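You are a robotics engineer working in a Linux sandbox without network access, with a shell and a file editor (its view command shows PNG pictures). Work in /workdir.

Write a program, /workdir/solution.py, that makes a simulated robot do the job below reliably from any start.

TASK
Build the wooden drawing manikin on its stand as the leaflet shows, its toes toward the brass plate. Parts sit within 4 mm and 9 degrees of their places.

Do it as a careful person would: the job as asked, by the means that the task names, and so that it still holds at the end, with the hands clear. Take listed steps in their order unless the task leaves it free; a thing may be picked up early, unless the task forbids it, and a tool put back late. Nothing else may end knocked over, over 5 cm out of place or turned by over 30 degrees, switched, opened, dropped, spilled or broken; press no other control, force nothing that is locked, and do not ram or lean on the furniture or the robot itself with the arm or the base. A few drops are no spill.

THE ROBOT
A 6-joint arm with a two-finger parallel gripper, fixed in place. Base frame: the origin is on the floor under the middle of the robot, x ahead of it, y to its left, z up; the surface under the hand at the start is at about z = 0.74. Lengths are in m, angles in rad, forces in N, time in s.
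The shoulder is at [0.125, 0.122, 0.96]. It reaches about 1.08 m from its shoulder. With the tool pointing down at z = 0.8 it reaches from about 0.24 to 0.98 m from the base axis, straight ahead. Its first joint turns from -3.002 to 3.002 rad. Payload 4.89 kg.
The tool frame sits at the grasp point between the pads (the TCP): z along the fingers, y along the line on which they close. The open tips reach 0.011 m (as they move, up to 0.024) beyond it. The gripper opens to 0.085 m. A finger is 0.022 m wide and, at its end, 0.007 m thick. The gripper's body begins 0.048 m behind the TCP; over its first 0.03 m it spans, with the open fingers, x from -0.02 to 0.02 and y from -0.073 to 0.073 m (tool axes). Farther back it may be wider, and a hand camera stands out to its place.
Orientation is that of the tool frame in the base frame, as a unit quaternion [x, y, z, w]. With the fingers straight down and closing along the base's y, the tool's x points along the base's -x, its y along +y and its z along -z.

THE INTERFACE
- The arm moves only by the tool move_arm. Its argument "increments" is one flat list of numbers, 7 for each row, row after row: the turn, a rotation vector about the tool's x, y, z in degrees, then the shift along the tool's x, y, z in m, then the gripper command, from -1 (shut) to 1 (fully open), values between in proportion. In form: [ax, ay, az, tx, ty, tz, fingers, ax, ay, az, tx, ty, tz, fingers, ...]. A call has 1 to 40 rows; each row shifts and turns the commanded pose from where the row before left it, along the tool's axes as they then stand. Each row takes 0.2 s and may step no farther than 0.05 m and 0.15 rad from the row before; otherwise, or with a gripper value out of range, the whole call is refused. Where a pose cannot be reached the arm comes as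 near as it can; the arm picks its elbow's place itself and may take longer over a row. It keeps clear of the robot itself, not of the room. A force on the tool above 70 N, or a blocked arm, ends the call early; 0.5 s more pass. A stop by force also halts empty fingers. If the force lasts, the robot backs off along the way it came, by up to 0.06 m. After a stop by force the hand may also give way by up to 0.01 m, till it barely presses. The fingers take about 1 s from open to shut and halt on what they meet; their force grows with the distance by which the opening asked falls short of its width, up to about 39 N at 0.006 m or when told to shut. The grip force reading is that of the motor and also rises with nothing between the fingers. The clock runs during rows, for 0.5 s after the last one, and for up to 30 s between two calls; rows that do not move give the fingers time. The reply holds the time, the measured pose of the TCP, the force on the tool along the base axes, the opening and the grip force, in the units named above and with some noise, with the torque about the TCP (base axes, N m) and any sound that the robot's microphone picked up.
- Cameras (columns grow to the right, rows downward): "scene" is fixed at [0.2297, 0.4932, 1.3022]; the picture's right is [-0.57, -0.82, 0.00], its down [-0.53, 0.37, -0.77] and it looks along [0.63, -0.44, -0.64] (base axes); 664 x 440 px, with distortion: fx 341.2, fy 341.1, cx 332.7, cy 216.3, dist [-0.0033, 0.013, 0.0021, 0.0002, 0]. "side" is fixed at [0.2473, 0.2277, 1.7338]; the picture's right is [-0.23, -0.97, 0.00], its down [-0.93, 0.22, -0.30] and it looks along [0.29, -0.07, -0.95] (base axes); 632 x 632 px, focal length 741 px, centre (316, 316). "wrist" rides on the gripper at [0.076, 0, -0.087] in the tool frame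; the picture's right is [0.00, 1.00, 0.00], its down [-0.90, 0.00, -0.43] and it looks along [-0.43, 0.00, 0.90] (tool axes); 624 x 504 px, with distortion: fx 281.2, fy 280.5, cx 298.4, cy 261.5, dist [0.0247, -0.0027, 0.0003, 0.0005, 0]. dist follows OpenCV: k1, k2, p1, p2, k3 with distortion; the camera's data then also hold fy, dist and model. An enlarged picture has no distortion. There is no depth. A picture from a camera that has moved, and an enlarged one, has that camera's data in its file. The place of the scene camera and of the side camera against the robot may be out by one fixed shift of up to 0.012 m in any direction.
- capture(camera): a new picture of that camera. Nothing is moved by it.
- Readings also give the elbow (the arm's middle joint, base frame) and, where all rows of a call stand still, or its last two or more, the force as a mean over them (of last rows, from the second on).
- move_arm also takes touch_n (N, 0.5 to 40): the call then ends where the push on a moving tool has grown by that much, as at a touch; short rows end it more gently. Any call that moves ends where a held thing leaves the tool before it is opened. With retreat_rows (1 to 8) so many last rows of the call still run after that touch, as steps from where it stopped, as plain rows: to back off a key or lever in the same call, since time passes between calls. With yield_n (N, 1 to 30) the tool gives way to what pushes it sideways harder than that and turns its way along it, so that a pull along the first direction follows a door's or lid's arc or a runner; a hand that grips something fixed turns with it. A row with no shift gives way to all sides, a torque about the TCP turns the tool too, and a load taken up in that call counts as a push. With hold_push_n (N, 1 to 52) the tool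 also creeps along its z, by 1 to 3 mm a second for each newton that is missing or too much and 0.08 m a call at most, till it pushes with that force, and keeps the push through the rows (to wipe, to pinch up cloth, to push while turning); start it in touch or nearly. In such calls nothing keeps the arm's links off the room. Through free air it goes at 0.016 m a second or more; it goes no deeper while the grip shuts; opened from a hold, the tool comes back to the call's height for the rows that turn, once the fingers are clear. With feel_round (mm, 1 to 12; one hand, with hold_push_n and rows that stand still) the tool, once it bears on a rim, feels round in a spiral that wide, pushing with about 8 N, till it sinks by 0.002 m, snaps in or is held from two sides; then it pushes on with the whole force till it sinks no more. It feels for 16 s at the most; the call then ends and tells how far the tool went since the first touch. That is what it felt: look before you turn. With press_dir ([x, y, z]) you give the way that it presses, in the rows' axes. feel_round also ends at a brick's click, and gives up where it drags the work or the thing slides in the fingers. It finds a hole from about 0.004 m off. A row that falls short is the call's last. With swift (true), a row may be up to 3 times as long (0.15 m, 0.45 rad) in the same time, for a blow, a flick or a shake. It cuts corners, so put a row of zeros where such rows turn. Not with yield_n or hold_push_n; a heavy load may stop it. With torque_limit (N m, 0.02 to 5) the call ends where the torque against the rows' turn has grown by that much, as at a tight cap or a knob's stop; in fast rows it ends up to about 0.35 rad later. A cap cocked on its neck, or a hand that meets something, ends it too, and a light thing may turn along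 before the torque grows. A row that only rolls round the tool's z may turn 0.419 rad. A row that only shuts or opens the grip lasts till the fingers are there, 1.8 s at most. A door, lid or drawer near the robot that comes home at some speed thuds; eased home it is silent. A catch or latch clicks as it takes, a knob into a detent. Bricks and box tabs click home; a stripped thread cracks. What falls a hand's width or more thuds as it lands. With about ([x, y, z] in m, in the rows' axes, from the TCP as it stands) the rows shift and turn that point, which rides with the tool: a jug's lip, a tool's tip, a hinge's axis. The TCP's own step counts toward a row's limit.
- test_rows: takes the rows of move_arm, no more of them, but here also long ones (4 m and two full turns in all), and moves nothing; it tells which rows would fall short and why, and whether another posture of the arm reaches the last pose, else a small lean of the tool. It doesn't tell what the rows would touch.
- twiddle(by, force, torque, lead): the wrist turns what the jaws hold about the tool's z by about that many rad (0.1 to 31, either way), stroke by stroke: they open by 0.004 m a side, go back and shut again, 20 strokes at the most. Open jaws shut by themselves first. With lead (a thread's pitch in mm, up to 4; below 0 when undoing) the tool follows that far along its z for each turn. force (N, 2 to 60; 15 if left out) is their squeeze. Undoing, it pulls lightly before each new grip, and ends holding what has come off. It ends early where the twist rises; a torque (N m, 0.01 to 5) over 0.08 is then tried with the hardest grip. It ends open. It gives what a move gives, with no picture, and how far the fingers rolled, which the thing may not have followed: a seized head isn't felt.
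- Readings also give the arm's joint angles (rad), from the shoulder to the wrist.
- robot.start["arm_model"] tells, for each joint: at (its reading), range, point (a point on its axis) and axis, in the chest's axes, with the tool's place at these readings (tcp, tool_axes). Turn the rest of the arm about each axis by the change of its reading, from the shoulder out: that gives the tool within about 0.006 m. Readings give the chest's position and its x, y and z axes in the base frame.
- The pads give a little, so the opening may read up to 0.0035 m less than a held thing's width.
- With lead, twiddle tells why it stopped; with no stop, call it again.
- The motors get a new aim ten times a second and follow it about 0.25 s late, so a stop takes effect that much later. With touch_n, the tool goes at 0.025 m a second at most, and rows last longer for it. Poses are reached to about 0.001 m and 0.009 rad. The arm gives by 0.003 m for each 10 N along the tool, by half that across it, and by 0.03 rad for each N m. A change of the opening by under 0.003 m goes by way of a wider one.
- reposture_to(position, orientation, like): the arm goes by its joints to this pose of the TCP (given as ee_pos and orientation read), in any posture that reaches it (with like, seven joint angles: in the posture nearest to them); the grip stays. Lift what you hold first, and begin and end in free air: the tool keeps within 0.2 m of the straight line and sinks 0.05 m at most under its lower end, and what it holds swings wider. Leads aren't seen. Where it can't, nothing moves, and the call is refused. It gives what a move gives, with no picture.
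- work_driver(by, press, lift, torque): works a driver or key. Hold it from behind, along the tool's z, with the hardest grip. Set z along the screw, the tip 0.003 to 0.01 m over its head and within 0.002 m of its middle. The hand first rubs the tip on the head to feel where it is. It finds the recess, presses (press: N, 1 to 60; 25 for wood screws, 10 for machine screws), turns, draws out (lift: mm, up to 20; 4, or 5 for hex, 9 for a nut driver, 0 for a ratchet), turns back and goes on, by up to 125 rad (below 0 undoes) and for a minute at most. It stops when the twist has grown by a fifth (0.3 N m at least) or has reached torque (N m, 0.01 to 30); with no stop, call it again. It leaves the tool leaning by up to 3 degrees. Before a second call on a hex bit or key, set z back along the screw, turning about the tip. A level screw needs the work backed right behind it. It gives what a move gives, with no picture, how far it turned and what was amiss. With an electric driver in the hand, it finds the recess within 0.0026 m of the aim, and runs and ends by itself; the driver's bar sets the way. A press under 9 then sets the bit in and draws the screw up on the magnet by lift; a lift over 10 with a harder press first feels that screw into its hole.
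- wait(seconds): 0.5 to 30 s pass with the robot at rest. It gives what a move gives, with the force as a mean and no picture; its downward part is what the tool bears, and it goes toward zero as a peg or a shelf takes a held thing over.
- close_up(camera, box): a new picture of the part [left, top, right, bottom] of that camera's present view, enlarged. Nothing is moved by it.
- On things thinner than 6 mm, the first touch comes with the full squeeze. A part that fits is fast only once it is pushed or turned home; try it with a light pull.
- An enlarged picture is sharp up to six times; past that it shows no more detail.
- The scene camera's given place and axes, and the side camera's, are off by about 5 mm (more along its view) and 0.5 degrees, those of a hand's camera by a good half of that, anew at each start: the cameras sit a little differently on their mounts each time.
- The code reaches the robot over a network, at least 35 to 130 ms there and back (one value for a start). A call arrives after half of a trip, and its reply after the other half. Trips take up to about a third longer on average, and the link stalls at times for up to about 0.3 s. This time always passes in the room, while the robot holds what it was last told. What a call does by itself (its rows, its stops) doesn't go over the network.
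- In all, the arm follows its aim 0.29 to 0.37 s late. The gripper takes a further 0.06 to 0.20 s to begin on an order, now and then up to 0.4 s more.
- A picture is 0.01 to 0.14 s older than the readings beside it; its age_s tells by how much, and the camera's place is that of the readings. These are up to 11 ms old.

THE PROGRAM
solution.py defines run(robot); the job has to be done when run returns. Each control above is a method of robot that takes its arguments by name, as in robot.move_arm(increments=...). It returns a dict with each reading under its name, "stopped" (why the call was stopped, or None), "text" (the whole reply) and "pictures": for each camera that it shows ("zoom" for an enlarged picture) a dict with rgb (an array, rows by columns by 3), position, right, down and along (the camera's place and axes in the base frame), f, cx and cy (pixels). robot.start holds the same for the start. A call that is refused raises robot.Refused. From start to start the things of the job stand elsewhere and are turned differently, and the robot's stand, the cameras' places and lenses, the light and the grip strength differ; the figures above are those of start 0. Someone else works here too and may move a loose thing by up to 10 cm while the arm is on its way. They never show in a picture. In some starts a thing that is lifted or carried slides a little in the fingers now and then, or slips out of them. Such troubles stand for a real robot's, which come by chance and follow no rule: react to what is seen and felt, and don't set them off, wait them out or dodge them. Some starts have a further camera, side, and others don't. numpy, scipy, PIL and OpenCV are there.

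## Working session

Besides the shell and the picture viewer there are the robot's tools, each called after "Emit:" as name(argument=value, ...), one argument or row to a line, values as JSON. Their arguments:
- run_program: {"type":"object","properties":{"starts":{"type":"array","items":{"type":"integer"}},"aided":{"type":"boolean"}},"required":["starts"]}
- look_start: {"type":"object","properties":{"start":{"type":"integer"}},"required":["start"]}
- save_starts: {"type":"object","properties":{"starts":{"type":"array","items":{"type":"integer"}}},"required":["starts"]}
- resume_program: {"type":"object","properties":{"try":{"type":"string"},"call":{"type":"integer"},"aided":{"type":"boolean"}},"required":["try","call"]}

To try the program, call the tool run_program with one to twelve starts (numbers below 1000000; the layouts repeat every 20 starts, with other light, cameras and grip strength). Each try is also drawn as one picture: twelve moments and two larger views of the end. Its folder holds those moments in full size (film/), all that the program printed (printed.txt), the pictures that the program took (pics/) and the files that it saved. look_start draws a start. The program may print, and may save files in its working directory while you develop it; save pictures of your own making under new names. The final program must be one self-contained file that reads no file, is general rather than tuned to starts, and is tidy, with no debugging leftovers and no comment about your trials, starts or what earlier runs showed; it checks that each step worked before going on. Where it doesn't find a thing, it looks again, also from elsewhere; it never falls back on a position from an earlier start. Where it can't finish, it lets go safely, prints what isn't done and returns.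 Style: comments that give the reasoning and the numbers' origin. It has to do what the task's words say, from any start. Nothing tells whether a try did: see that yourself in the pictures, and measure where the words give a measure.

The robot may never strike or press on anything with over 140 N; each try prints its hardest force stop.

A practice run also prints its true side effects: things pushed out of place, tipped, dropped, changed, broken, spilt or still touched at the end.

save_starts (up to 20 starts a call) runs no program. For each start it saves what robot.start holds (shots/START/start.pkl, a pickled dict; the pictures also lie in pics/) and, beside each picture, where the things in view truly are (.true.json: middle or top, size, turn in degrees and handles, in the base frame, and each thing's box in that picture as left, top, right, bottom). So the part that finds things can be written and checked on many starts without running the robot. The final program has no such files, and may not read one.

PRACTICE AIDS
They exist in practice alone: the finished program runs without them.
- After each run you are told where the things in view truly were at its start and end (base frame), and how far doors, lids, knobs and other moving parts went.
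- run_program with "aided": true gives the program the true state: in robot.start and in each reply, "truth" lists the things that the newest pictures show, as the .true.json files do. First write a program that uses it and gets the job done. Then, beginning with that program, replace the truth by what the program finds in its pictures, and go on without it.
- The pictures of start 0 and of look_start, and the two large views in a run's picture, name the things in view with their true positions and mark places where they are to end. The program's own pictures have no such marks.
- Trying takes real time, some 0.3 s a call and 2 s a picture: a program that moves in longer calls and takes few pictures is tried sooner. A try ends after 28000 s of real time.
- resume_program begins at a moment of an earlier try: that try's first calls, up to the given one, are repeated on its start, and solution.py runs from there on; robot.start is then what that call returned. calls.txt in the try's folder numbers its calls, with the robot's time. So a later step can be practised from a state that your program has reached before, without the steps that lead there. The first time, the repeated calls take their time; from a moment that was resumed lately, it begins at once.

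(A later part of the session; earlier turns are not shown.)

View /workdir/pics/a.png

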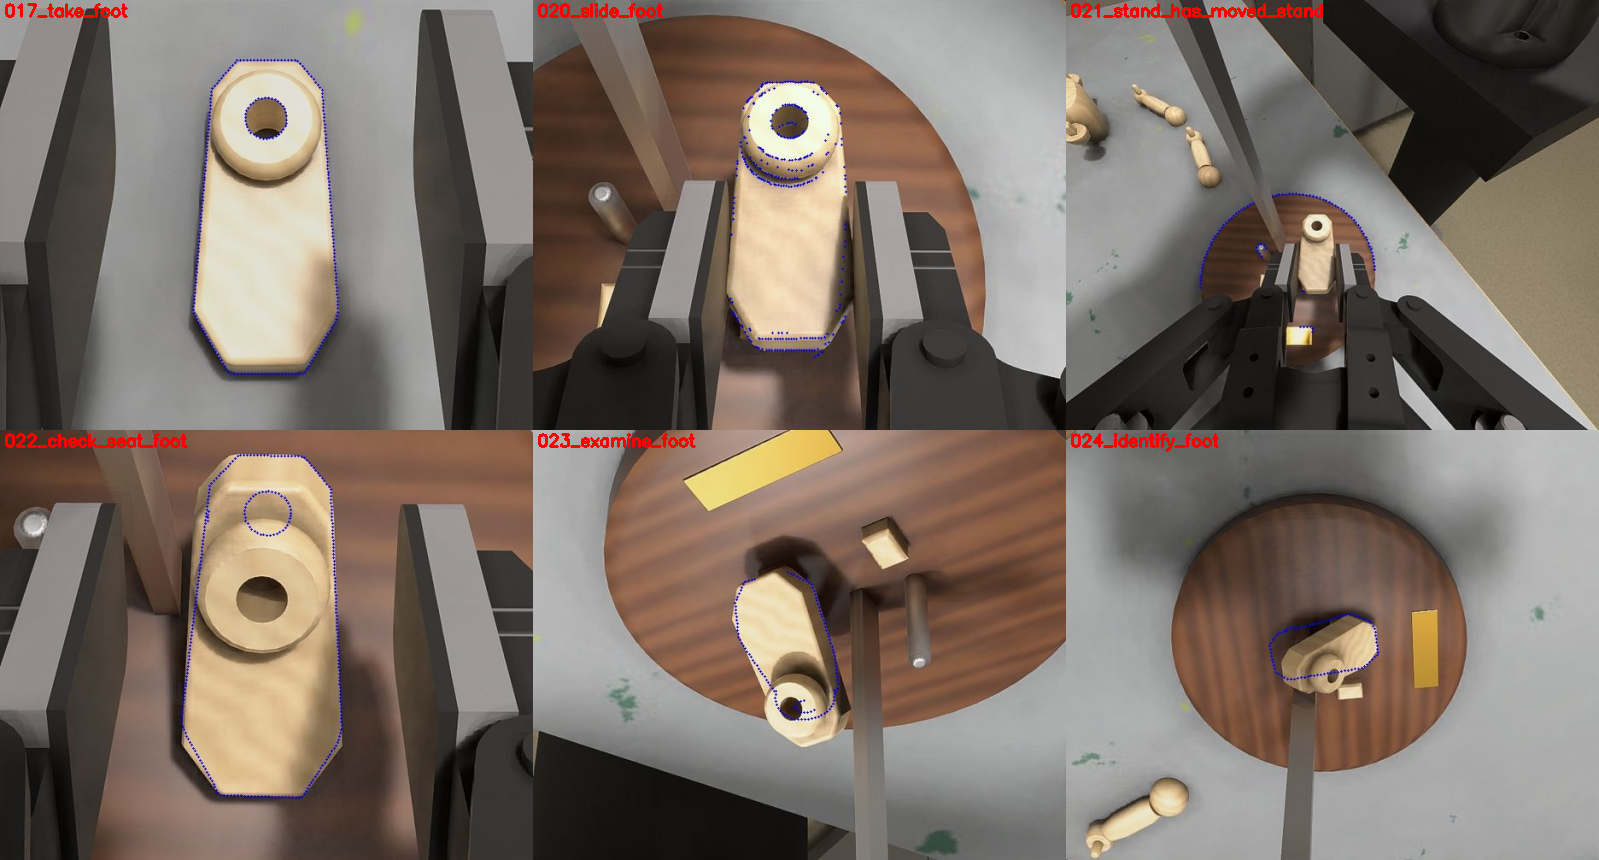

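```bash
cd /workdir; ls; wc -l src/*.py dev/*.py; cat src/a_base.py src/b_kin.py src/c_arm.py
```

```text
__pycache__
ba0.py
dev
lib0.py
pics
runs
sheet.py
shots
solution.py
src
start0
t1.py
tr.py
   106 src/a_base.py
    72 src/b_kin.py
   118 src/c_arm.py
   172 src/d_shapes.py
   295 src/e_fit.py
   269 src/f_plan.py
   203 src/g_find.py
   329 src/h_look.py
   212 src/i_hand.py
   316 src/j_job.py
    11 src/z_run.py
    28 dev/collect.py
    18 dev/data.py
   131 dev/dbg.py
    62 dev/dry.py
    20 dev/env.py
     4 dev/exp1.py
    14 dev/exp2.py
    27 dev/exp3.py
   405 dev/i_job_old.py
     7 dev/kt.py
   241 dev/old_job.py
    13 dev/ov.py
    26 dev/parts0.py
    63 dev/parts1.py
    20 dev/plan20.py
   100 dev/shape.py
    51 dev/slide0.py
    34 dev/stand.py
    21 dev/stand2.py
     4 dev/sub.py
    12 dev/t10.py
     9 dev/t11.py
    17 dev/t2.py
    25 dev/t3.py
    34 dev/t4.py
     7 dev/t5.py
    19 dev/t6.py
    13 dev/t7.py
     8 dev/t8.py
    21 dev/t9.py
    24 dev/t_fit.py
    19 dev/t_plan.py
    13 dev/truthy.py
  3613 total
"""Build the wooden drawing manikin on its stand.

Lengths are in mm and angles in degrees unless a name says otherwise; a pose is a 4 x 4 matrix.
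"""
import collections
import contextlib
import functools
import itertools

import cv2
import numpy as np
from scipy.spatial import ConvexHull
from scipy.spatial.transform import Rotation


class Trouble(Exception):
    """A step did not work out; the text says which."""


class Lost(Trouble):
    """A part is not where it was thought to be."""

    def __init__(self, thing, text):
        super().__init__(f"the {thing.kind} {text}")
        self.thing = thing


class Hopeless(Exception):
    """Looking and trying again has not helped."""


# ---------------------------------------------------------------- poses

def frame(turn=np.eye(3), place=(0, 0, 0)):
    pose = np.eye(4)
    pose[:3, :3] = turn
    pose[:3, 3] = place
    return pose


def shift(x, y, z):
    return frame(place=(x, y, z))


def twist(v):
    """The pose with shift v[:3] and rotation vector v[3:] (rad)."""
    return frame(cv2.Rodrigues(np.asarray(v[3:6], float))[0], v[:3])


def about(axis, degrees):
    v = np.zeros(6)
    v[3 + "xyz".index(axis)] = np.radians(degrees)
    return twist(v)


def upright(place, yaw):
    return shift(*place) @ about("z", yaw)


def inverse(pose):
    return frame(pose[:3, :3].T, -pose[:3, :3].T @ pose[:3, 3])


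def moved(pose, points):
    return np.asarray(points, float) @ pose[:3, :3].T + pose[:3, 3]


def rotvec(pose):
    return Rotation.from_matrix(pose[:3, :3]).as_rotvec()


def yaw_of(pose):
    return np.degrees(np.arctan2(pose[1, 0] - pose[0, 1], pose[0, 0] + pose[1, 1]))


def lean_of(pose):
    return np.degrees(np.arccos(np.clip(pose[2, 2], -1, 1)))


def wrapped(degrees, period=360):
    return (degrees + period / 2) % period - period / 2


def apart(a, b):
    """Distance and angle between two poses."""
    step = inverse(a) @ b
    return np.linalg.norm(step[:3, 3]), np.degrees(np.linalg.norm(rotvec(step)))


def unit(v):
    return np.asarray(v, float) / np.linalg.norm(v)


def pointing(azimuth, tilt):
    """The tool pointing down, its camera side toward the azimuth, its body leaning that way by tilt."""
    return about("z", azimuth) @ about("y", tilt) @ about("x", 180)


def line(a, b, step, turn=7.0):
    """Poses from a (left out) straight to b, no more than step and turn apart."""
    length, angle = apart(a, b)
    count = int(max(1, np.ceil(length / step - 1e-6), np.ceil(angle / turn - 1e-6)))
    spin = rotvec(inverse(a) @ b)
    return [shift(*(b[:3, 3] - a[:3, 3]) * t) @ a @ twist(np.r_[0, 0, 0, spin * t])
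            for t in np.arange(1, count + 1) / count]

# ---------------------------------------------------------------- the arm's kinematics

class Kinematics:
    """Closed-form kinematics of the arm in the elbow-up, wrist-down posture in which it starts."""

    def __init__(self, start):
        model = start["arm_model"]
        point, axis = np.array(model["point"]) * 1000, np.array(model["axis"])
        across, outward, tool = axis[1], -axis[5], axis[6]
        tcp = np.array(model["tcp"]) * 1000
        self.chest = frame(Rotation.from_matrix(np.array(start["chest axes"]).T).as_matrix(),
                           np.array(start["chest position"]) * 1000) @ shift(*point[0][:2], point[1][2])
        self.upper = np.linalg.norm(np.cross(point[3] - point[1], across))
        self.fore = np.linalg.norm(np.cross(point[4] - point[3], across))
        self.offset = (point[5] - point[0]) @ across
        self.wrist = (point[6] - point[5]) @ outward
        self.hand = (tcp - point[5]) @ tool
        # 0.06 rad inside each joint's range leaves room for the small corrections near a goal.
        self.limits = np.delete(np.array(model["range"]), 2, 0) + [0.06, -0.06]

    def joints(self, pose):
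        """The six joint angles (rad) for a pose of the TCP, or None if it is out of reach."""
        pose = inverse(self.chest) @ pose
        x, z = pose[:3, 0], pose[:3, 2]
        centre = pose[:3, 3] - self.hand * z
        radius = np.hypot(centre[0], centre[1])
        if radius < self.offset + 50:
            return None
        q1 = np.arctan2(centre[1], centre[0]) - np.arcsin(self.offset / radius)
        ahead, across = np.array([np.cos(q1), np.sin(q1), 0]), np.array([-np.sin(q1), np.cos(q1), 0])
        if abs(across @ z) > 0.9:
            return None
        outward = unit(np.cross(z, across))
        wrist = centre - self.wrist * outward
        r, h = wrist @ ahead, wrist[2]
        bend = (r * r + h * h - self.upper ** 2 - self.fore ** 2) / (2 * self.upper * self.fore)
        if not -1 < bend < np.cos(0.3):   # straighter than 0.3 rad, the arm is nearly singular
            return None
        q3 = np.arccos(bend)
        q2 = np.arctan2(r, h) - np.arctan2(self.fore * np.sin(q3), self.upper + self.fore * bend)
        if q3 > 2.77 - 0.075 * q2:        # 0.02 rad before test_rows has the wrist meet the arm's own base
            return None
        q4 = q2 + q3 - np.arctan2(-outward[2], outward @ ahead)
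        q = np.array([q1, q2, q3, q4, np.arccos(across @ z), np.arctan2(np.cross(x, outward) @ z, -outward @ x)])
        return q if np.all((q > self.limits[:, 0]) & (q < self.limits[:, 1])) else None

    def chain(self, q):
        """The TCP's pose, and the arm's links as (end, end, radius)."""
        turned = self.chest @ about("z", np.degrees(q[0]))
        upper = turned @ about("y", np.degrees(q[1]))
        fore = upper @ shift(0, 0, self.upper) @ about("y", np.degrees(q[2]))
        wrist = fore @ shift(0, self.offset, self.fore) @ about("y", -np.degrees(q[3]))
        hand = wrist @ shift(self.wrist, 0, 0) @ about("x", 90 - np.degrees(q[4])) @ pointing(180 - np.degrees(q[5]), 0)
        # The tubes and joint housings of a UR5e: 40 mm in radius from the forearm on, 58 mm before it.
        links = [(upper, (0, self.offset, 0), (0, self.offset, self.upper), 58),
                 (fore, (0, -10, 0), (0, self.offset + 20, 0), 58),
                 (fore, (0, 7, 0), (0, 7, self.fore), 42),
                 (fore, (0, -25, self.fore), (0, self.offset, self.fore), 42),
                 (wrist, (-25, 0, 0), (self.wrist, 0, 0), 42),
                 (hand, (0, 0, -25), (0, 0, 70), 42)]
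        return hand @ shift(0, 0, self.hand), [(*moved(pose, [a, b]), radius) for pose, a, b, radius in links]

    def swing(self, a, b, step):
        """Poses from a (left out) to b along a straight line in the joints, which never winds a joint past its end."""
        qa, qb = self.joints(a), self.joints(b)
        if qa is None or qb is None:
            return None
        samples = [self.chain(qa + (qb - qa) * t)[0] for t in np.linspace(0, 1, 7)]
        spans = np.array([apart(p, q) for p, q in zip(samples, samples[1:])]).max(0) * 6
        count = int(max(1, np.ceil(spans[0] / step), np.ceil(spans[1] / 8)))
        return [self.chain(qa + (qb - qa) * t)[0] for t in np.arange(1, count) / count] + [b]

# ---------------------------------------------------------------- the arm and its camera

OPEN = 85.0


class View:
    """One undistorted picture of the wrist camera, with the tool's pose and opening as it was taken."""

    def __init__(self, picture, tool, gap):
        self.rgb, self.tool, self.gap = picture["rgb"], tool, gap
        self.f = picture["f"]
        self.centre = np.array([picture["cx"], picture["cy"]]) - 0.5   # pixel centres lie on whole numbers
        self.size = np.array(self.rgb.shape[1::-1])

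    def without(self, cast):
        """Take a colour cast out."""
        self.rgb = np.clip(self.rgb / cast, 0, 255).round().astype(np.uint8)
        return self

    def pixels(self, points):
        """Where points, given in the camera's frame, lie in the picture."""
        return self.f * points[..., :2] / np.maximum(points[..., 2:], 1.0) + self.centre

    def rays(self, pixels):
        return np.c_[(pixels - self.centre) / self.f, np.ones(len(pixels))]


class Arm:
    """Turns lists of poses into the robot's rows, and keeps track of the pose that is commanded."""

    # The arm stays within 1 mm and 0.009 rad of its aim, about evenly spread.
    SCATTER = np.diag([0.5 ** 2] * 3 + [0.004 ** 2] * 3)

    def __init__(self, robot):
        self.robot = robot
        self.kin = Kinematics(robot.start)
        self.note(robot.start)
        self.aim, self.aim_doubt, self.opening = self.pose, self.SCATTER, OPEN
        self.lens, self.cast = robot.start["pictures"]["wrist"], np.ones(3)
        axes = np.c_[self.lens["right"], self.lens["down"], self.lens["along"]]
        self.mount = inverse(self.pose) @ frame(Rotation.from_matrix(axes).as_matrix(),
                                                np.array(self.lens["position"]) * 1000)

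    def note(self, reply):
        self.pose = frame(Rotation.from_quat(reply["orientation"]).as_matrix(), np.array(reply["ee_pos"]) * 1000)
        self.joints = np.delete(reply["joint angles"], 2)   # the third of the seven readings is always 0
        self.gap = reply["finger_gap"] * 1000
        self.force = np.array(reply.get("mean force", reply["force"]))

    def rows(self, poses):
        rows = []
        for before, pose in zip([self.aim] + poses, poses):
            step = inverse(before) @ pose
            rows += [*np.degrees(rotvec(step)), *step[:3, 3] / 1000, self.opening / OPEN * 2 - 1]
        return [float(value) for value in rows]

    def allows(self, poses):
        """Whether the robot, which alone knows its own body and masts, can go through these poses."""
        sampled = poses[::-(len(poses) // 41 + 1)][::-1]
        return "fall short" not in self.robot.test_rows(increments=self.rows(sampled))["text"]

    def send(self, poses, **options):
        """One call of move_arm. Tells whether it ended at a touch; any other early end is trouble."""
        reply = self.robot.move_arm(increments=self.rows(poses), **options)
        self.note(reply)
        stopped = reply["stopped"] or next((key for key in reply if "out of reach" in key), None)
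        if not stopped:
            back = inverse(poses[-1]) @ self.aim
            carry = np.kron(np.eye(2), back[:3, :3])
            carry[:3, 3:] = np.cross(back[:3, 3], back[:3, :3].T).T
            self.aim, self.aim_doubt = poses[-1], carry @ self.aim_doubt @ carry.T + 0.03 * self.SCATTER
        elif "as much as was asked" in stopped:
            # After a touch the aim lies on the rows' line, as far along as the tool got.
            way = unit(poses[-1][:3, 3] - self.aim[:3, 3] + 1e-9)
            self.aim = shift(*way * (way @ (self.pose[:3, 3] - self.aim[:3, 3]))) @ self.aim
        else:
            self.aim, self.aim_doubt = self.pose, 4 * self.SCATTER
            raise Trouble(f"the arm did not arrive ({stopped})")
        return bool(stopped)

    def learn_aim(self):
        """Rows are steps from an aim that no reading gives, so a Kalman filter learns it from poses in free air."""
        miss = inverse(self.aim) @ self.pose
        gain = self.aim_doubt @ np.linalg.inv(self.aim_doubt + self.SCATTER)
        self.aim = self.aim @ twist(gain @ np.r_[miss[:3, 3], rotvec(miss)])
        self.aim_doubt = (np.eye(6) - gain) @ self.aim_doubt

    def follow(self, poses, **options):
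        """Two still rows at the end make up for the arm's lag of 0.37 s. Tells whether it ended at a touch."""
        poses = poses + [poses[-1]] * 2
        return any(self.send(poses[first:first + 40], **options) for first in range(0, len(poses), 40))

    def travel(self, poses):
        """Go through free air."""
        self.follow(poses)
        self.learn_aim()

    def go(self, goal, step=20):
        self.travel(line(self.aim, goal, step))

    def feel(self, goal, force, step=4):
        """Go straight to goal, unless the push on the tool grows by force (N) first. Tells whether it touched."""
        return self.follow(line(self.aim, goal, step), touch_n=force)

    def rest(self):
        """Stand still for the mean force, which is three times as steady as one reading."""
        self.note(self.robot.wait(seconds=0.5))

    def fingers(self, opening):
        """A row that only works the fingers lasts till they are there."""
        self.opening = min(opening, OPEN)
        self.send([self.aim])

    def picture(self, box=None):
        height, width = self.lens["rgb"].shape[:2]
        reply = self.robot.close_up(camera="wrist", box=[int(v) for v in box or (0, 0, width, height)])
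        return View(reply["pictures"]["zoom"], self.pose, self.gap).without(self.cast)
```

```bash
cd /workdir; cat src/d_shapes.py src/e_fit.py
```

```text
# ---------------------------------------------------------------- the shapes of the kit
# The sizes were measured from enlarged pictures, to about 0.1 mm. A part's origin is the mouth of its
# socket, its z is up as it sits in the manikin, its x runs from shoulder to shoulder, the toes point to -y.

class Piece:
    """A convex piece of a thing. Edges are looked for only between pieces of different colour."""

    def __init__(self, points, colour):
        self.points, self.colour = np.asarray(points, float), colour
        self.hull = ConvexHull(self.points)
        _, distinct = np.unique(np.round(self.hull.equations, 4), axis=0, return_index=True)
        self.planes = self.hull.equations[distinct]
        self.middle = (self.points.min(0) + self.points.max(0)) / 2
        self.radius = np.linalg.norm(self.points - self.middle, axis=1).max()

    def entry(self, origin, rays):
        """How far along each ray it is entered; infinite for a miss."""
        slope = rays @ self.planes[:, :3].T
        reach = -(self.planes[:, :3] @ origin + self.planes[:, 3]) / np.where(slope == 0, 1e-12, slope)
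        enter = np.where(slope < 0, reach, -np.inf).max(1)
        leave = np.where(slope >= 0, reach, np.inf).min(1)
        return np.where((enter < leave) & (enter > 0), enter, np.inf)

    def skin(self, spacing):
        """Points all over its surface, about spacing apart."""
        points = []
        for corners in self.points[self.hull.simplices]:
            count = int(np.ceil(1.5 * np.linalg.norm(corners - np.roll(corners, 1, 0), axis=1).max() / spacing))
            i, j = np.triu_indices(count + 1)
            points.append(np.c_[i, j - i, count - j] / count @ corners)
        points = np.vstack([self.points] + points)
        return points[np.unique(np.floor(points / spacing), axis=0, return_index=True)[1]]


class Shape:
    def __init__(self, pieces, spacing=2.5):
        self.pieces = pieces
        self.corners = np.vstack([piece.points for piece in pieces])
        self.cloud = np.vstack([piece.skin(spacing) for piece in pieces])
        self.low, self.high = self.corners.min(0), self.corners.max(0)
        self.middle, self.radius = (self.low + self.high) / 2, np.linalg.norm(self.high - self.low) / 2
        volumes = [piece.hull.volume for piece in pieces]
        self.mass_centre = np.average([piece.points.mean(0) for piece in pieces], axis=0, weights=volumes)


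def turned(rings, colour="wood", at=np.eye(4), sides=32, squareness=2.0):
    """A piece through rings (z, radius) or (z, half width, half depth)."""
    angle = np.arange(sides) * 2 * np.pi / sides
    c, s = np.cos(angle), np.sin(angle)
    scale = (abs(c) ** squareness + abs(s) ** squareness) ** (-1 / squareness)
    points = [np.c_[ring[1] * c * scale, ring[-1] * s * scale, np.full(sides, ring[0])] for ring in rings]
    return Piece(moved(at, np.vstack(points)), colour)


def block(rings, colour="wood", at=np.eye(4)):
    """A piece through rectangles (z, half width, half depth)."""
    return Piece(moved(at, [(i * x, j * y, z) for z, x, y in rings for i in (1, -1) for j in (1, -1)]), colour)


def peg(z, x=0):
    return turned([(z - 1, 3), (z + 8.2, 3), (z + 10, 1.6)], at=shift(x, 0, 0), sides=16)


def slot(z):
    return block([(z - 0.1, 2.25, 5.25), (z + 0.02, 2.25, 5.25)], "hole")


def sideways(z):
    return shift(0, 0, z) @ about("y", 90)


def stand_shape():
    pieces = [turned([(0, 70), (16, 70), (20, 65)], "dark", shift(0, -6, 0), sides=48),
              block([(20, 19.7, 5.7), (20.6, 19.7, 5.7)], "brass", shift(0, -56, 0)),
              block([(20, 2, 5), (229, 2, 5), (233, 0.6, 3)], "steel")]
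    for x in (-16, 16):
        pieces += [block([(20, 4, 6), (24, 4, 6), (26, 3.3, 5.3)], at=shift(x, -19, 0)),
                   turned([(20, 3), (48, 3), (50, 1.6)], "steel", shift(x, 0, 0), sides=16)]
    return Shape(pieces, 3.0)


def chest_shape():
    pieces = [turned([(0, 18.9, 12.1), (13.9, 24.2, 14.2), (33.1, 28.7, 16.65), (39.2, 28.8, 16.95),
                      (46.2, 25.3, 15)], squareness=2.6),
              turned([(46, 6.7), (57.15, 6.7)]), peg(57.15)]
    for side in (-1, 1):
        pieces += [turned([(23.3, 4.3), (26, 8.4), (29.7, 10.36), (34.07, 10.96)], at=shift(42 * side, 0, 0)),
                   block([(32, 4, 2.77), (42.6, 4, 2.77), (44.1, 3, 1.77)], at=shift(42 * side, 0, 0)),
                   turned([(25 * side, 4.5), (35 * side, 4.5)], at=sideways(29.2), sides=16)]
    return Shape(pieces)


LEAFLET_LEAN = np.tan(np.radians(30))   # its origin is the middle of its foot, and it leans back toward +y
SOLE = [(4.8, 11.8), (8.8, 6.9), (10.8, -27.1), (5.75, -34.9)]
SHAPES = {
    "stand": stand_shape(),
    "foot": Shape([Piece([(side * x, y, z) for x, y in SOLE for side in (1, -1) for z in (0, 11.7)], "wood"),
                   turned([(11, 6), (13.5, 8), (16.4, 8.5), (18.9, 8.06), (20, 7.05)]),
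                   turned([(19.9, 3.2), (20.02, 3.2)], "hole", sides=16)]),
    "shin": Shape([turned([(0, 7.3), (3, 7.5), (33.4, 9.7), (44.3, 9.2), (46.1, 7.1)]),
                   turned([(46, 6.3), (49, 8.76), (52.5, 9.83), (56.1, 9.15), (58, 7.6)]), peg(58)]),
    "thigh": Shape([turned([(0, 9.27), (3.2, 9.98), (38.1, 12.36), (46.2, 11.25), (48.3, 8.7)]),
                    turned([(48.2, 7.5), (51.35, 10.08), (54.4, 11.02), (58.3, 10), (60, 8.14)], "dark"), peg(60)]),
    "pelvis": Shape([turned([(0, 28.1, 14.7), (2.8, 28.7, 16.06), (11.2, 28.95, 16.1), (24, 25.2, 14),
                             (28, 19.7, 10.9)], squareness=2.6), slot(28)]),
    "waist ball": Shape([turned([(0, 9.6), (3.7, 12.1), (9, 13.2), (14, 12.15), (18, 9.5)]), slot(18)]),
    "chest": chest_shape(),
    "head": Shape([turned([(0, 7.17), (4.5, 10.26), (12.4, 12.8), (21.85, 14.3), (30, 13.45), (36, 10.54),
                           (39.2, 6), (40, 2.5)])]),
    "upper arm": Shape([turned([(0, 10.5), (2.7, 10.96), (8.2, 10.4), (11.95, 8.4), (13.7, 6.35), (15.66, 1.64)]),
                        turned([(8, 5.8), (16, 7.5), (36, 7.5), (47, 5.64)], at=sideways(7.62), sides=24),
                        turned([(0, 5.1), (3.1, 7.5), (8.4, 8.33), (14.57, 6.6)], at=shift(52, 0, 0)),
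                        peg(14.57, 52)]),
    "forearm": Shape([turned([(0, 6.9), (2, 7.06), (13.9, 7.43), (33.8, 5.83), (35.9, 3.93)]),
                      turned([(35.8, 3.3), (38.3, 5.25), (40.8, 3.65)]),
                      turned([(40.8, 4.2, 2.8), (45.7, 7.8, 3.7), (52.7, 8.5, 3.7), (60.9, 7, 2.9), (65, 3, 1.06)],
                             sides=24)]),
    "rack": Shape([block([(0, 90, 60), (12, 90, 60)], "blue")], 4.0),
    "leaflet": Shape([Piece([(x, y, z) for x in (-210, 210) for y, z in ((0, 0), (265 * LEAFLET_LEAN, 265), (195, 0))],
                            "paper")], 12.0),
}


EITHER_WAY, ROUND = (0, 180), range(0, 360, 15)
# The turns about its own z after which a part looks and fits the same.
ALIKE = {"foot": [0], "shin": ROUND, "thigh": ROUND, "pelvis": EITHER_WAY, "waist ball": EITHER_WAY,
         "chest": EITHER_WAY, "head": ROUND, "upper arm": [0], "forearm": EITHER_WAY}


class Thing:
    """A shape at a pose in the base frame."""

    def __init__(self, kind, pose):
        self.kind, self.shape, self.pose = kind, SHAPES[kind], pose

    @property
    def middle(self):
        return moved(self.pose, self.shape.middle)

    @property
    def corners(self):
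        return moved(self.pose, self.shape.corners)


def fingertip(gap):
    """How far the tips reach beyond the TCP: the fingers swing on links 57.5 mm long, from 11 mm when open."""
    return np.sqrt(57.5 ** 2 - (gap / 2 - 5.5) ** 2) - 33


def hand_boxes(gap):
    """The hand as boxes (low corner, high corner) in the tool frame, for its half at y > 0."""
    tip, pad = fingertip(gap), gap / 2
    return np.array([[(-11, pad, tip - 38), (11, pad + 7.5, tip)],                  # pad
                     [(-11, pad + 5, tip - 38), (11, pad + 13, tip - 8)],           # back of the finger
                     [(-14, pad + 1, tip - 55), (14, pad + 31, tip - 36)],          # knuckle
                     [(-20, pad / 2 + 3, -70), (20, pad + 16, tip - 48)],           # inner link
                     [(-14, pad, -95), (14, 56 + 0.4 * pad, tip - 55)],             # outer link
                     [(-20, -1, -95), (20, 40, -48)],                               # palm
                     [(-38, -1, -175), (38, 42, -78)],                              # body
                     [(-56, -1, -128), (-30, 20, -78)],                             # box on its back
                     [(30, -1, -140), (102, 20, -80)]])                             # camera and bracket


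@functools.cache
def finger_pieces(gap):
    """What of the hand its own camera can see, a little oversize."""
    pieces = []
    for low, high in hand_boxes(gap)[:6] + np.array([[-1], [1]]):
        corners = np.array(list(itertools.product(*zip(low, high))))
        pieces += [Piece(corners * [1, side, 1], "hand") for side in (1, -1)]
    return pieces

# ---------------------------------------------------------------- fitting shapes to pictures

def first_hit(pieces, origin, rays):
    """Which of the (piece, pose) each ray meets first; -1 for none."""
    nearest, which = np.full(len(rays), np.inf), np.full(len(rays), -1)
    rays = rays / np.linalg.norm(rays, axis=1, keepdims=True)
    for index, (piece, pose) in enumerate(pieces):
        offset = moved(pose, piece.middle) - origin
        near = np.flatnonzero(offset @ offset - (rays @ offset) ** 2 < piece.radius ** 2)
        if len(near):
            reach = piece.entry(moved(inverse(pose), origin), rays[near] @ pose[:3, :3])
            closer = reach < nearest[near]
            nearest[near[closer]], which[near[closer]] = reach[closer], index
    return which


def posed(things):
    return [(piece, thing.pose) for thing in things for piece in thing.shape.pieces]


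def silhouette(view, camera, pieces):
    mask = np.zeros(view.rgb.shape[:2], np.uint8)
    for piece, pose in pieces:
        points = moved(inverse(camera) @ pose, piece.points)
        if points[:, 2].max() > 15:
            corners = np.clip(view.pixels(points), -3e4, 3e4).round().astype(np.int32)
            cv2.fillConvexPoly(mask, cv2.convexHull(corners), 1)
    return mask


def outline(view, camera, own, others, spacing):
    """Points on the visible edges of the pieces in own: in the base frame, in the picture, normals, colours."""
    found = []
    for index, (piece, pose) in enumerate(own):
        points = moved(inverse(camera) @ pose, piece.points)
        if points[:, 2].min() < 15:
            continue
        pixels = view.pixels(points)
        ring = cv2.convexHull(pixels.astype(np.float32), returnPoints=False)[:, 0]
        sides = np.roll(pixels[ring], -1, 0) - pixels[ring]
        lengths = np.linalg.norm(sides, axis=1)
        ends = np.cumsum(lengths)
        along = np.arange(spacing / 2, ends[-1], spacing)
        side = np.searchsorted(ends, along)
        share = (1 - (ends[side] - along) / lengths[side])[:, None]
        a, b = points[ring[side]], points[np.roll(ring, -1)[side]]
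        share = share / b[:, 2:] / ((1 - share) / a[:, 2:] + share / b[:, 2:])   # perspective
        spots = a + share * (b - a)
        at = view.pixels(spots)
        normals = sides[side, ::-1] * [1, -1] / lengths[side, None]
        normals *= np.sign(((at - pixels[ring].mean(0)) * normals).sum(1))[:, None]
        inside = np.all((at > 4) & (at < view.size - 5), axis=1)
        found.append((spots[inside], at[inside], normals[inside], np.full(inside.sum(), index)))
    if not found:
        return np.zeros((0, 3)), np.zeros((0, 2)), np.zeros((0, 2)), []
    spots, at, normals, index = map(np.concatenate, zip(*found))
    pieces = own + others + [(piece, view.tool) for piece in finger_pieces(round(view.gap))]
    probes = np.vstack([at - 1.5 * normals, at + 2.5 * normals])
    within, beyond = np.split(first_hit(pieces, camera[:3, 3], view.rays(probes) @ camera[:3, :3].T), 2)
    colours = np.array([piece.colour for piece, _ in pieces] + ["none"])
    seen = (within == index) & (colours[beyond] != colours[index]) & (colours[beyond] != "hand")
    return moved(camera, spots[seen]), at[seen], normals[seen], colours[index[seen]]


def tones(rgb):
    """Yellowness, redness and brightness. Pale wood is yellow by 20 to 35 in light or shade; the rest by about 0."""
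    return rgb @ np.array([[-0.6, 1, 1 / 3], [1.6, -1, 1 / 3], [-1, 0, 1 / 3]], np.float32)


# How much it speaks for a colour's edge that its inside is yellower, redder, brighter; or less so than its outside.
# This keeps an outline off the rim of the shadow next to it, which is the sharper edge in brightness alone.
EDGE_SIGNS = {"wood": (1, 0, 0.12, 0, 0, 0.02), "brass": (1, 0, 0.12, 0, 0, 0.02), "dark": (0, 1, 0.02, 0.5, 0, 0.04),
              "hole": (0, 0, 0.03, 0.3, 0, 0.3), "steel": (0, 0, 0.15, 0.5, 0.5, 0.15),
              "blue": (0, 0, 0.02, 0.3, 1, 0.1)}


def edges_across(view, at, normals, colours, reach):
    """The four clearest edges within reach pixels along each normal: their offsets, and their strengths (0 to 1)."""
    blur = max(0.8, reach / 10)
    picture = cv2.GaussianBlur(view.rgb.astype(np.float32), (0, 0), blur)
    step = 0.6 * blur
    offsets = np.arange(-int(reach / step) - 3, int(reach / step) + 4) * step
    colour = 0
    for aside in (-1.5, 0, 1.5):   # three lines side by side quieten the grain of wood and sensor
        scan = (at + aside * blur * normals[:, ::-1] * [1, -1])[:, None] + offsets[:, None] * normals[:, None]
        colour = colour + cv2.remap(picture, scan.astype(np.float32), None, cv2.INTER_LINEAR,
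                                    borderMode=cv2.BORDER_REPLICATE) / 3
    slope = np.linalg.norm(colour[:, 2:] - colour[:, :-2], axis=2)
    inward = tones(colour[:, :-4] - colour[:, 4:])
    signs = np.array([EDGE_SIGNS[name] for name in colours])
    change = (np.maximum(np.dstack([inward, -inward]), 0) * signs[:, None]).sum(2)
    before, here, after = slope[:, :-2], slope[:, 1:-1], slope[:, 2:]
    change = np.where((here > before) & (here >= after), change, 0)
    place = offsets[2:-2] + step * np.clip((before - after) / 2 / np.minimum(before - 2 * here + after, -1e-6), -1, 1)
    best = np.argsort(-change, axis=1)[:, :4]
    change = np.take_along_axis(change, best, 1)
    strength = change ** 2 / (change ** 2 + 3 ** 2) * change / np.maximum(change[:, :1], 1e-6)
    return np.take_along_axis(place, best, 1), strength


class Fit:
    """Moves a rigid group of things, and if asked the camera's mount, till their edges lie on those in the views.

    freedom is how far the group may be off (x, y, z in mm, then turns about them in degrees), in the axes and
    about the origin of pivot; doubt is how far its edges may be off, in mm. The outcome: change (to be put before
    the things' poses), mount, match (the share of the expected edge that is found in its place), worst (that
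    share in the view that agrees least) and points (how many points of the edge were in view).
    """

    def __init__(self, things, others, views, mount, pivot, freedom, doubt, mount_freedom=(0, 0)):
        self.things, self.others, self.views = things, posed(others), views
        self.pivot, self.given_mount = pivot, mount
        # Each view may be off sideways by 0.15 mm (the readings' rounding), its edges by 0.4 px (glare, blur).
        self.scale = np.r_[freedom[:3], np.radians(freedom[3:]), [mount_freedom[0]] * 3,
                           [np.radians(mount_freedom[1])] * 3, [0.15, 0.15, 0.4] * len(views)]
        self.state = np.zeros(len(self.scale))
        while True:
            self.round(doubt)
            if doubt < 0.3:
                break
            doubt /= 2

    @property
    def change(self):
        return self.pivot @ twist((self.state * self.scale)[:6]) @ inverse(self.pivot)

    @property
    def mount(self):
        return self.given_mount @ twist((self.state * self.scale)[6:12])

    def measure(self, number, doubt):
        """For one view: the edges near the outline, and how the outline moves with the state."""
        view, values = self.views[number], self.state * self.scale
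        column = 12 + 3 * number
        camera = view.tool @ self.mount @ shift(*values[column:column + 2], 0)
        own = [(piece, self.change @ pose) for piece, pose in posed(self.things)]
        spots, at, normals, colours = outline(view, camera, own, self.others, 5)
        if len(at) < 5:
            return None
        local = moved(inverse(camera), spots)
        zoom = view.f / local[:, 2]
        pull = zoom[:, None] * np.c_[normals, -(normals * local[:, :2]).sum(1) / local[:, 2]]
        pivot = self.change @ self.pivot
        turned_pull = pull @ camera[:3, :3].T @ self.pivot[:3, :3]
        slope = np.zeros((len(at), len(values)))
        slope[:, :6] = np.c_[turned_pull, np.cross((spots - pivot[:3, 3]) @ self.pivot[:3, :3], turned_pull)]
        slope[:, 6:12] = -np.c_[pull, np.cross(local, pull)]
        slope[:, column:column + 3] = np.c_[-pull[:, :2], np.ones(len(at))]
        reach = max(3.0, 1.6 * doubt * np.median(zoom))
        offsets, strength = edges_across(view, at + values[column + 2] * normals, normals, colours, reach)
        # The shapes are good to 0.1 mm, an edge to 0.5 px; no view counts for more than 40 independent points.
        noise = np.hypot(0.5, 0.1 * zoom)
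        return slope * self.scale, offsets, strength, np.full(len(at), reach), noise, \
            np.full(len(at), min(1, 40 / len(at)))

    def round(self, doubt):
        measured = [m for m in (self.measure(number, doubt) for number in range(len(self.views))) if m]
        self.match, self.worst, self.points = 0.0, 0.0, 0
        if not measured:
            return
        slope, offsets, strength, reach, noise, share = map(np.concatenate, zip(*measured))
        step = np.zeros(len(self.state))
        for narrowing in (0.6, 0.6, 0.45, 0.45, 0.3, 0.3, 0.2, 0.2):
            # Each point is drawn to its edges by how near and how clear they are; one with none has no say.
            width = np.maximum(narrowing * reach, noise)
            miss = offsets - (slope @ step)[:, None]
            draw = strength * np.exp(-0.5 * (miss / width[:, None]) ** 2)
            total = draw.sum(1) + 1e-9
            weight = share * total / (total + 0.15) / np.maximum(noise, width / 2) ** 2
            normal = slope.T @ (slope * weight[:, None]) + np.eye(len(step))
            step = np.linalg.solve(normal, slope.T @ (weight * (draw * offsets).sum(1) / total) - self.state)
        self.state = self.state + step
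        miss = np.abs(offsets - (slope @ step)[:, None])
        found = ((miss < 2 * noise[:, None]) & (strength > 0.2)).any(1)
        self.match, self.points = np.average(found, weights=share), len(found)
        self.worst = min(part.mean() for part in np.split(found, np.cumsum([len(m[0]) for m in measured])[:-1]))


def sharp_edges(view):
    """A map that is 0 off thin edges. On them it is a complex number with twice their angle, so that an edge
    stays the same where light and dark swap, and with a size near 1 for a step of over 5 % in brightness."""
    picture = cv2.GaussianBlur(view.rgb.astype(np.float32), (0, 0), 1.6)
    square = ((cv2.Sobel(picture, -1, 1, 0) + 1j * cv2.Sobel(picture, -1, 0, 1)) ** 2).mean(2)
    steep, angle = np.sqrt(np.abs(square)), np.angle(square) / 2
    rows, columns = np.indices(steep.shape, np.float32)

    def beside(step):
        return np.maximum(*[cv2.remap(steep, columns + s * np.cos(angle), rows + s * np.sin(angle), cv2.INTER_LINEAR)
                            for s in (-step, step)])

    # Soft shading is as steep 4 px aside. At this blur, Sobel gives twice the height of a step.
    rise = (steep - beside(4)) / 2 / (picture.mean(2) + 25)
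    return np.where((steep >= beside(1)) & (rise > 0.025), np.exp(2j * angle) * rise ** 2 / (rise ** 2 + 0.05 ** 2), 0)


def grid(*spans):
    return np.array(list(itertools.product(*[np.linspace(*span) for span in spans])))


def motions(shifts, turns, centre):
    """Poses that turn about centre by rotation vectors in degrees, and then shift."""
    poses = np.tile(np.eye(4), (len(turns), 1, 1))
    poses[:, :3, :3] = Rotation.from_rotvec(np.radians(turns)).as_matrix()
    poses[:, :3, 3] = shifts
    return shift(*centre) @ poses @ shift(*np.negative(centre))


# Round parts can also roll between the pads, which shows only in their peg or slot:
# (the centre of that roll, its axes, the height above which the part isn't round about them).
ROLLS = {"upper arm": ((26, 0, 7.62), (1, 0, 0), 14.3), "waist ball": ((0, 0, 9), (1, 1, 1), 17.5)}


class Likeness:
    """The sharp edges of a part as it lies in the fingers, as points in the tool frame. A later picture is held
    against these rather than against the shape, whose fit from one close picture may be 2 mm off along the view."""

    def __init__(self, view, mount, thing, grip):
        self.mount, self.grip, self.rolls = mount, grip, ROLLS.get(thing.kind)
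        self.distance = np.linalg.norm(moved(grip, thing.shape.middle) - mount[:3, 3])
        part = [(piece, grip) for piece in thing.shape.pieces]
        hand = [(piece, np.eye(4)) for piece in finger_pieces(round(view.gap))]
        margin = int(0.8 * view.f / self.distance) + 1   # the outline may lie 0.8 mm outside the expected one
        edges = sharp_edges(view) * cv2.dilate(silhouette(view, mount, part), np.ones((2 * margin - 1, 1)))
        rows, columns = np.nonzero(edges)
        at, marks = np.c_[columns, rows], edges[rows, columns]

        def depths(pieces, down=0):
            rays = view.rays(at + (0, down)) @ mount[:3, :3].T
            return np.min([piece.entry(moved(inverse(pose), mount[:3, 3]), rays @ pose[:3, :3])
                           for piece, pose in pieces], axis=0)

        depth, fingers = depths(part), depths(hand)
        depth = np.where(np.isinf(depth) & np.isinf(fingers), np.minimum(depths(part, margin), depths(part, -margin)), depth)
        points = moved(mount, view.rays(at) * np.minimum(depth, 1e4)[:, None]).astype(np.float32)

        def some(weights):
            total = np.cumsum(weights * (depth < fingers) * np.abs(marks))
            chosen = np.searchsorted(total, np.linspace(0.001, 0.999, 300) * total[-1]) if total.any() else []
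            return points[chosen], marks[chosen] / np.abs(marks[chosen])

        # The pads let it slide only up and down the picture, so edges that run across count most.
        self.points, self.marks = some(1 + 3 * np.sin(np.angle(marks) / 2) ** 2)
        self.top = some(moved(inverse(grip), points)[:, 2] > self.rolls[2])[0] if self.rolls else []

    def lookup(self, view, picture, blur, points, poses):
        """What picture holds within about blur (mm) of the points, for each of the poses that move them."""
        blur *= view.f / self.distance
        field = cv2.GaussianBlur(picture.astype(np.float32), (0, 0), blur) * blur * 4
        poses = (inverse(self.mount) @ poses).astype(np.float32)
        at = view.pixels(points @ poses[:, :3, :3].transpose(0, 2, 1) + poses[:, None, :3, 3])
        return cv2.remap(field, at.astype(np.float32), None, cv2.INTER_LINEAR)

    def slide(self, view, edges):
        """The motion along the pads that the part has made since, in the tool frame; None if clearly none."""
        down = unit(-view.tool[2, :3] * (1, 0, 1))

        def best(blur, values):
            """Of rows of (down, level, swing about the middle of the pads)."""
            poses = motions(values[:, :2] @ [down, np.cross(down, (0, 1, 0))], values[:, 2:] * (0, 1, 0), (0, 0, 5))
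            found = self.lookup(view, np.dstack([edges.real, edges.imag]), blur, self.points, poses)
            scores = np.clip(found[..., 0] * self.marks.real + found[..., 1] * self.marks.imag, 0, 1).mean(1)
            # Where the picture leaves it open, the likelier motion is the one that gravity would give.
            scores -= np.abs(values) @ (0.002, 0.012, 0.005)
            return scores.max(), values[scores.argmax()], poses[scores.argmax()]

        score, rough, _ = best(0.4, grid((-6, 18, 41), (-8, 8, 17), (-24, 24, 17)))
        if score < best(0.4, np.zeros((1, 3)))[0] + 0.08:
            return None
        return best(0.15, rough + grid((-1.2, 1.2, 13), (-1.5, 1.5, 13), (-3, 3, 13)))[2]

    def roll(self, view, edges, grip):
        """The roll, in the part's own frame, that it has made on top of having slid to grip; None if clearly none."""
        centre, axes, _ = self.rolls
        top = moved(inverse(self.grip), self.top).astype(np.float32)

        def best(blur, turns):
            poses = motions(0, turns, centre)
            scores = np.minimum(self.lookup(view, np.abs(edges), blur, top, grip @ poses), 1).mean(1)
            scores -= 0.003 * np.linalg.norm(turns, axis=1)
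            return scores.max(), turns[scores.argmax()], poses[scores.argmax()]

        score, rough, _ = best(0.3, grid(*[(-36, 36, 25) if axis else (0, 0, 1) for axis in axes]))
        if score < best(0.3, np.zeros((1, 3)))[0] + 0.08:
            return None
        return best(0.15, rough + grid(*[(-3, 3, 9) if axis else (0, 0, 1) for axis in axes]))[2]

    def new_grip(self, view):
        """The part's pose in the tool frame if it has moved in the fingers, else None."""
        edges = sharp_edges(view)
        slide = self.slide(view, edges) if len(self.points) else None
        grip = self.grip if slide is None else slide @ self.grip
        roll = self.roll(view, edges, grip) if len(self.top) else None
        if roll is not None:
            return grip @ roll
        return None if slide is None else grip
```

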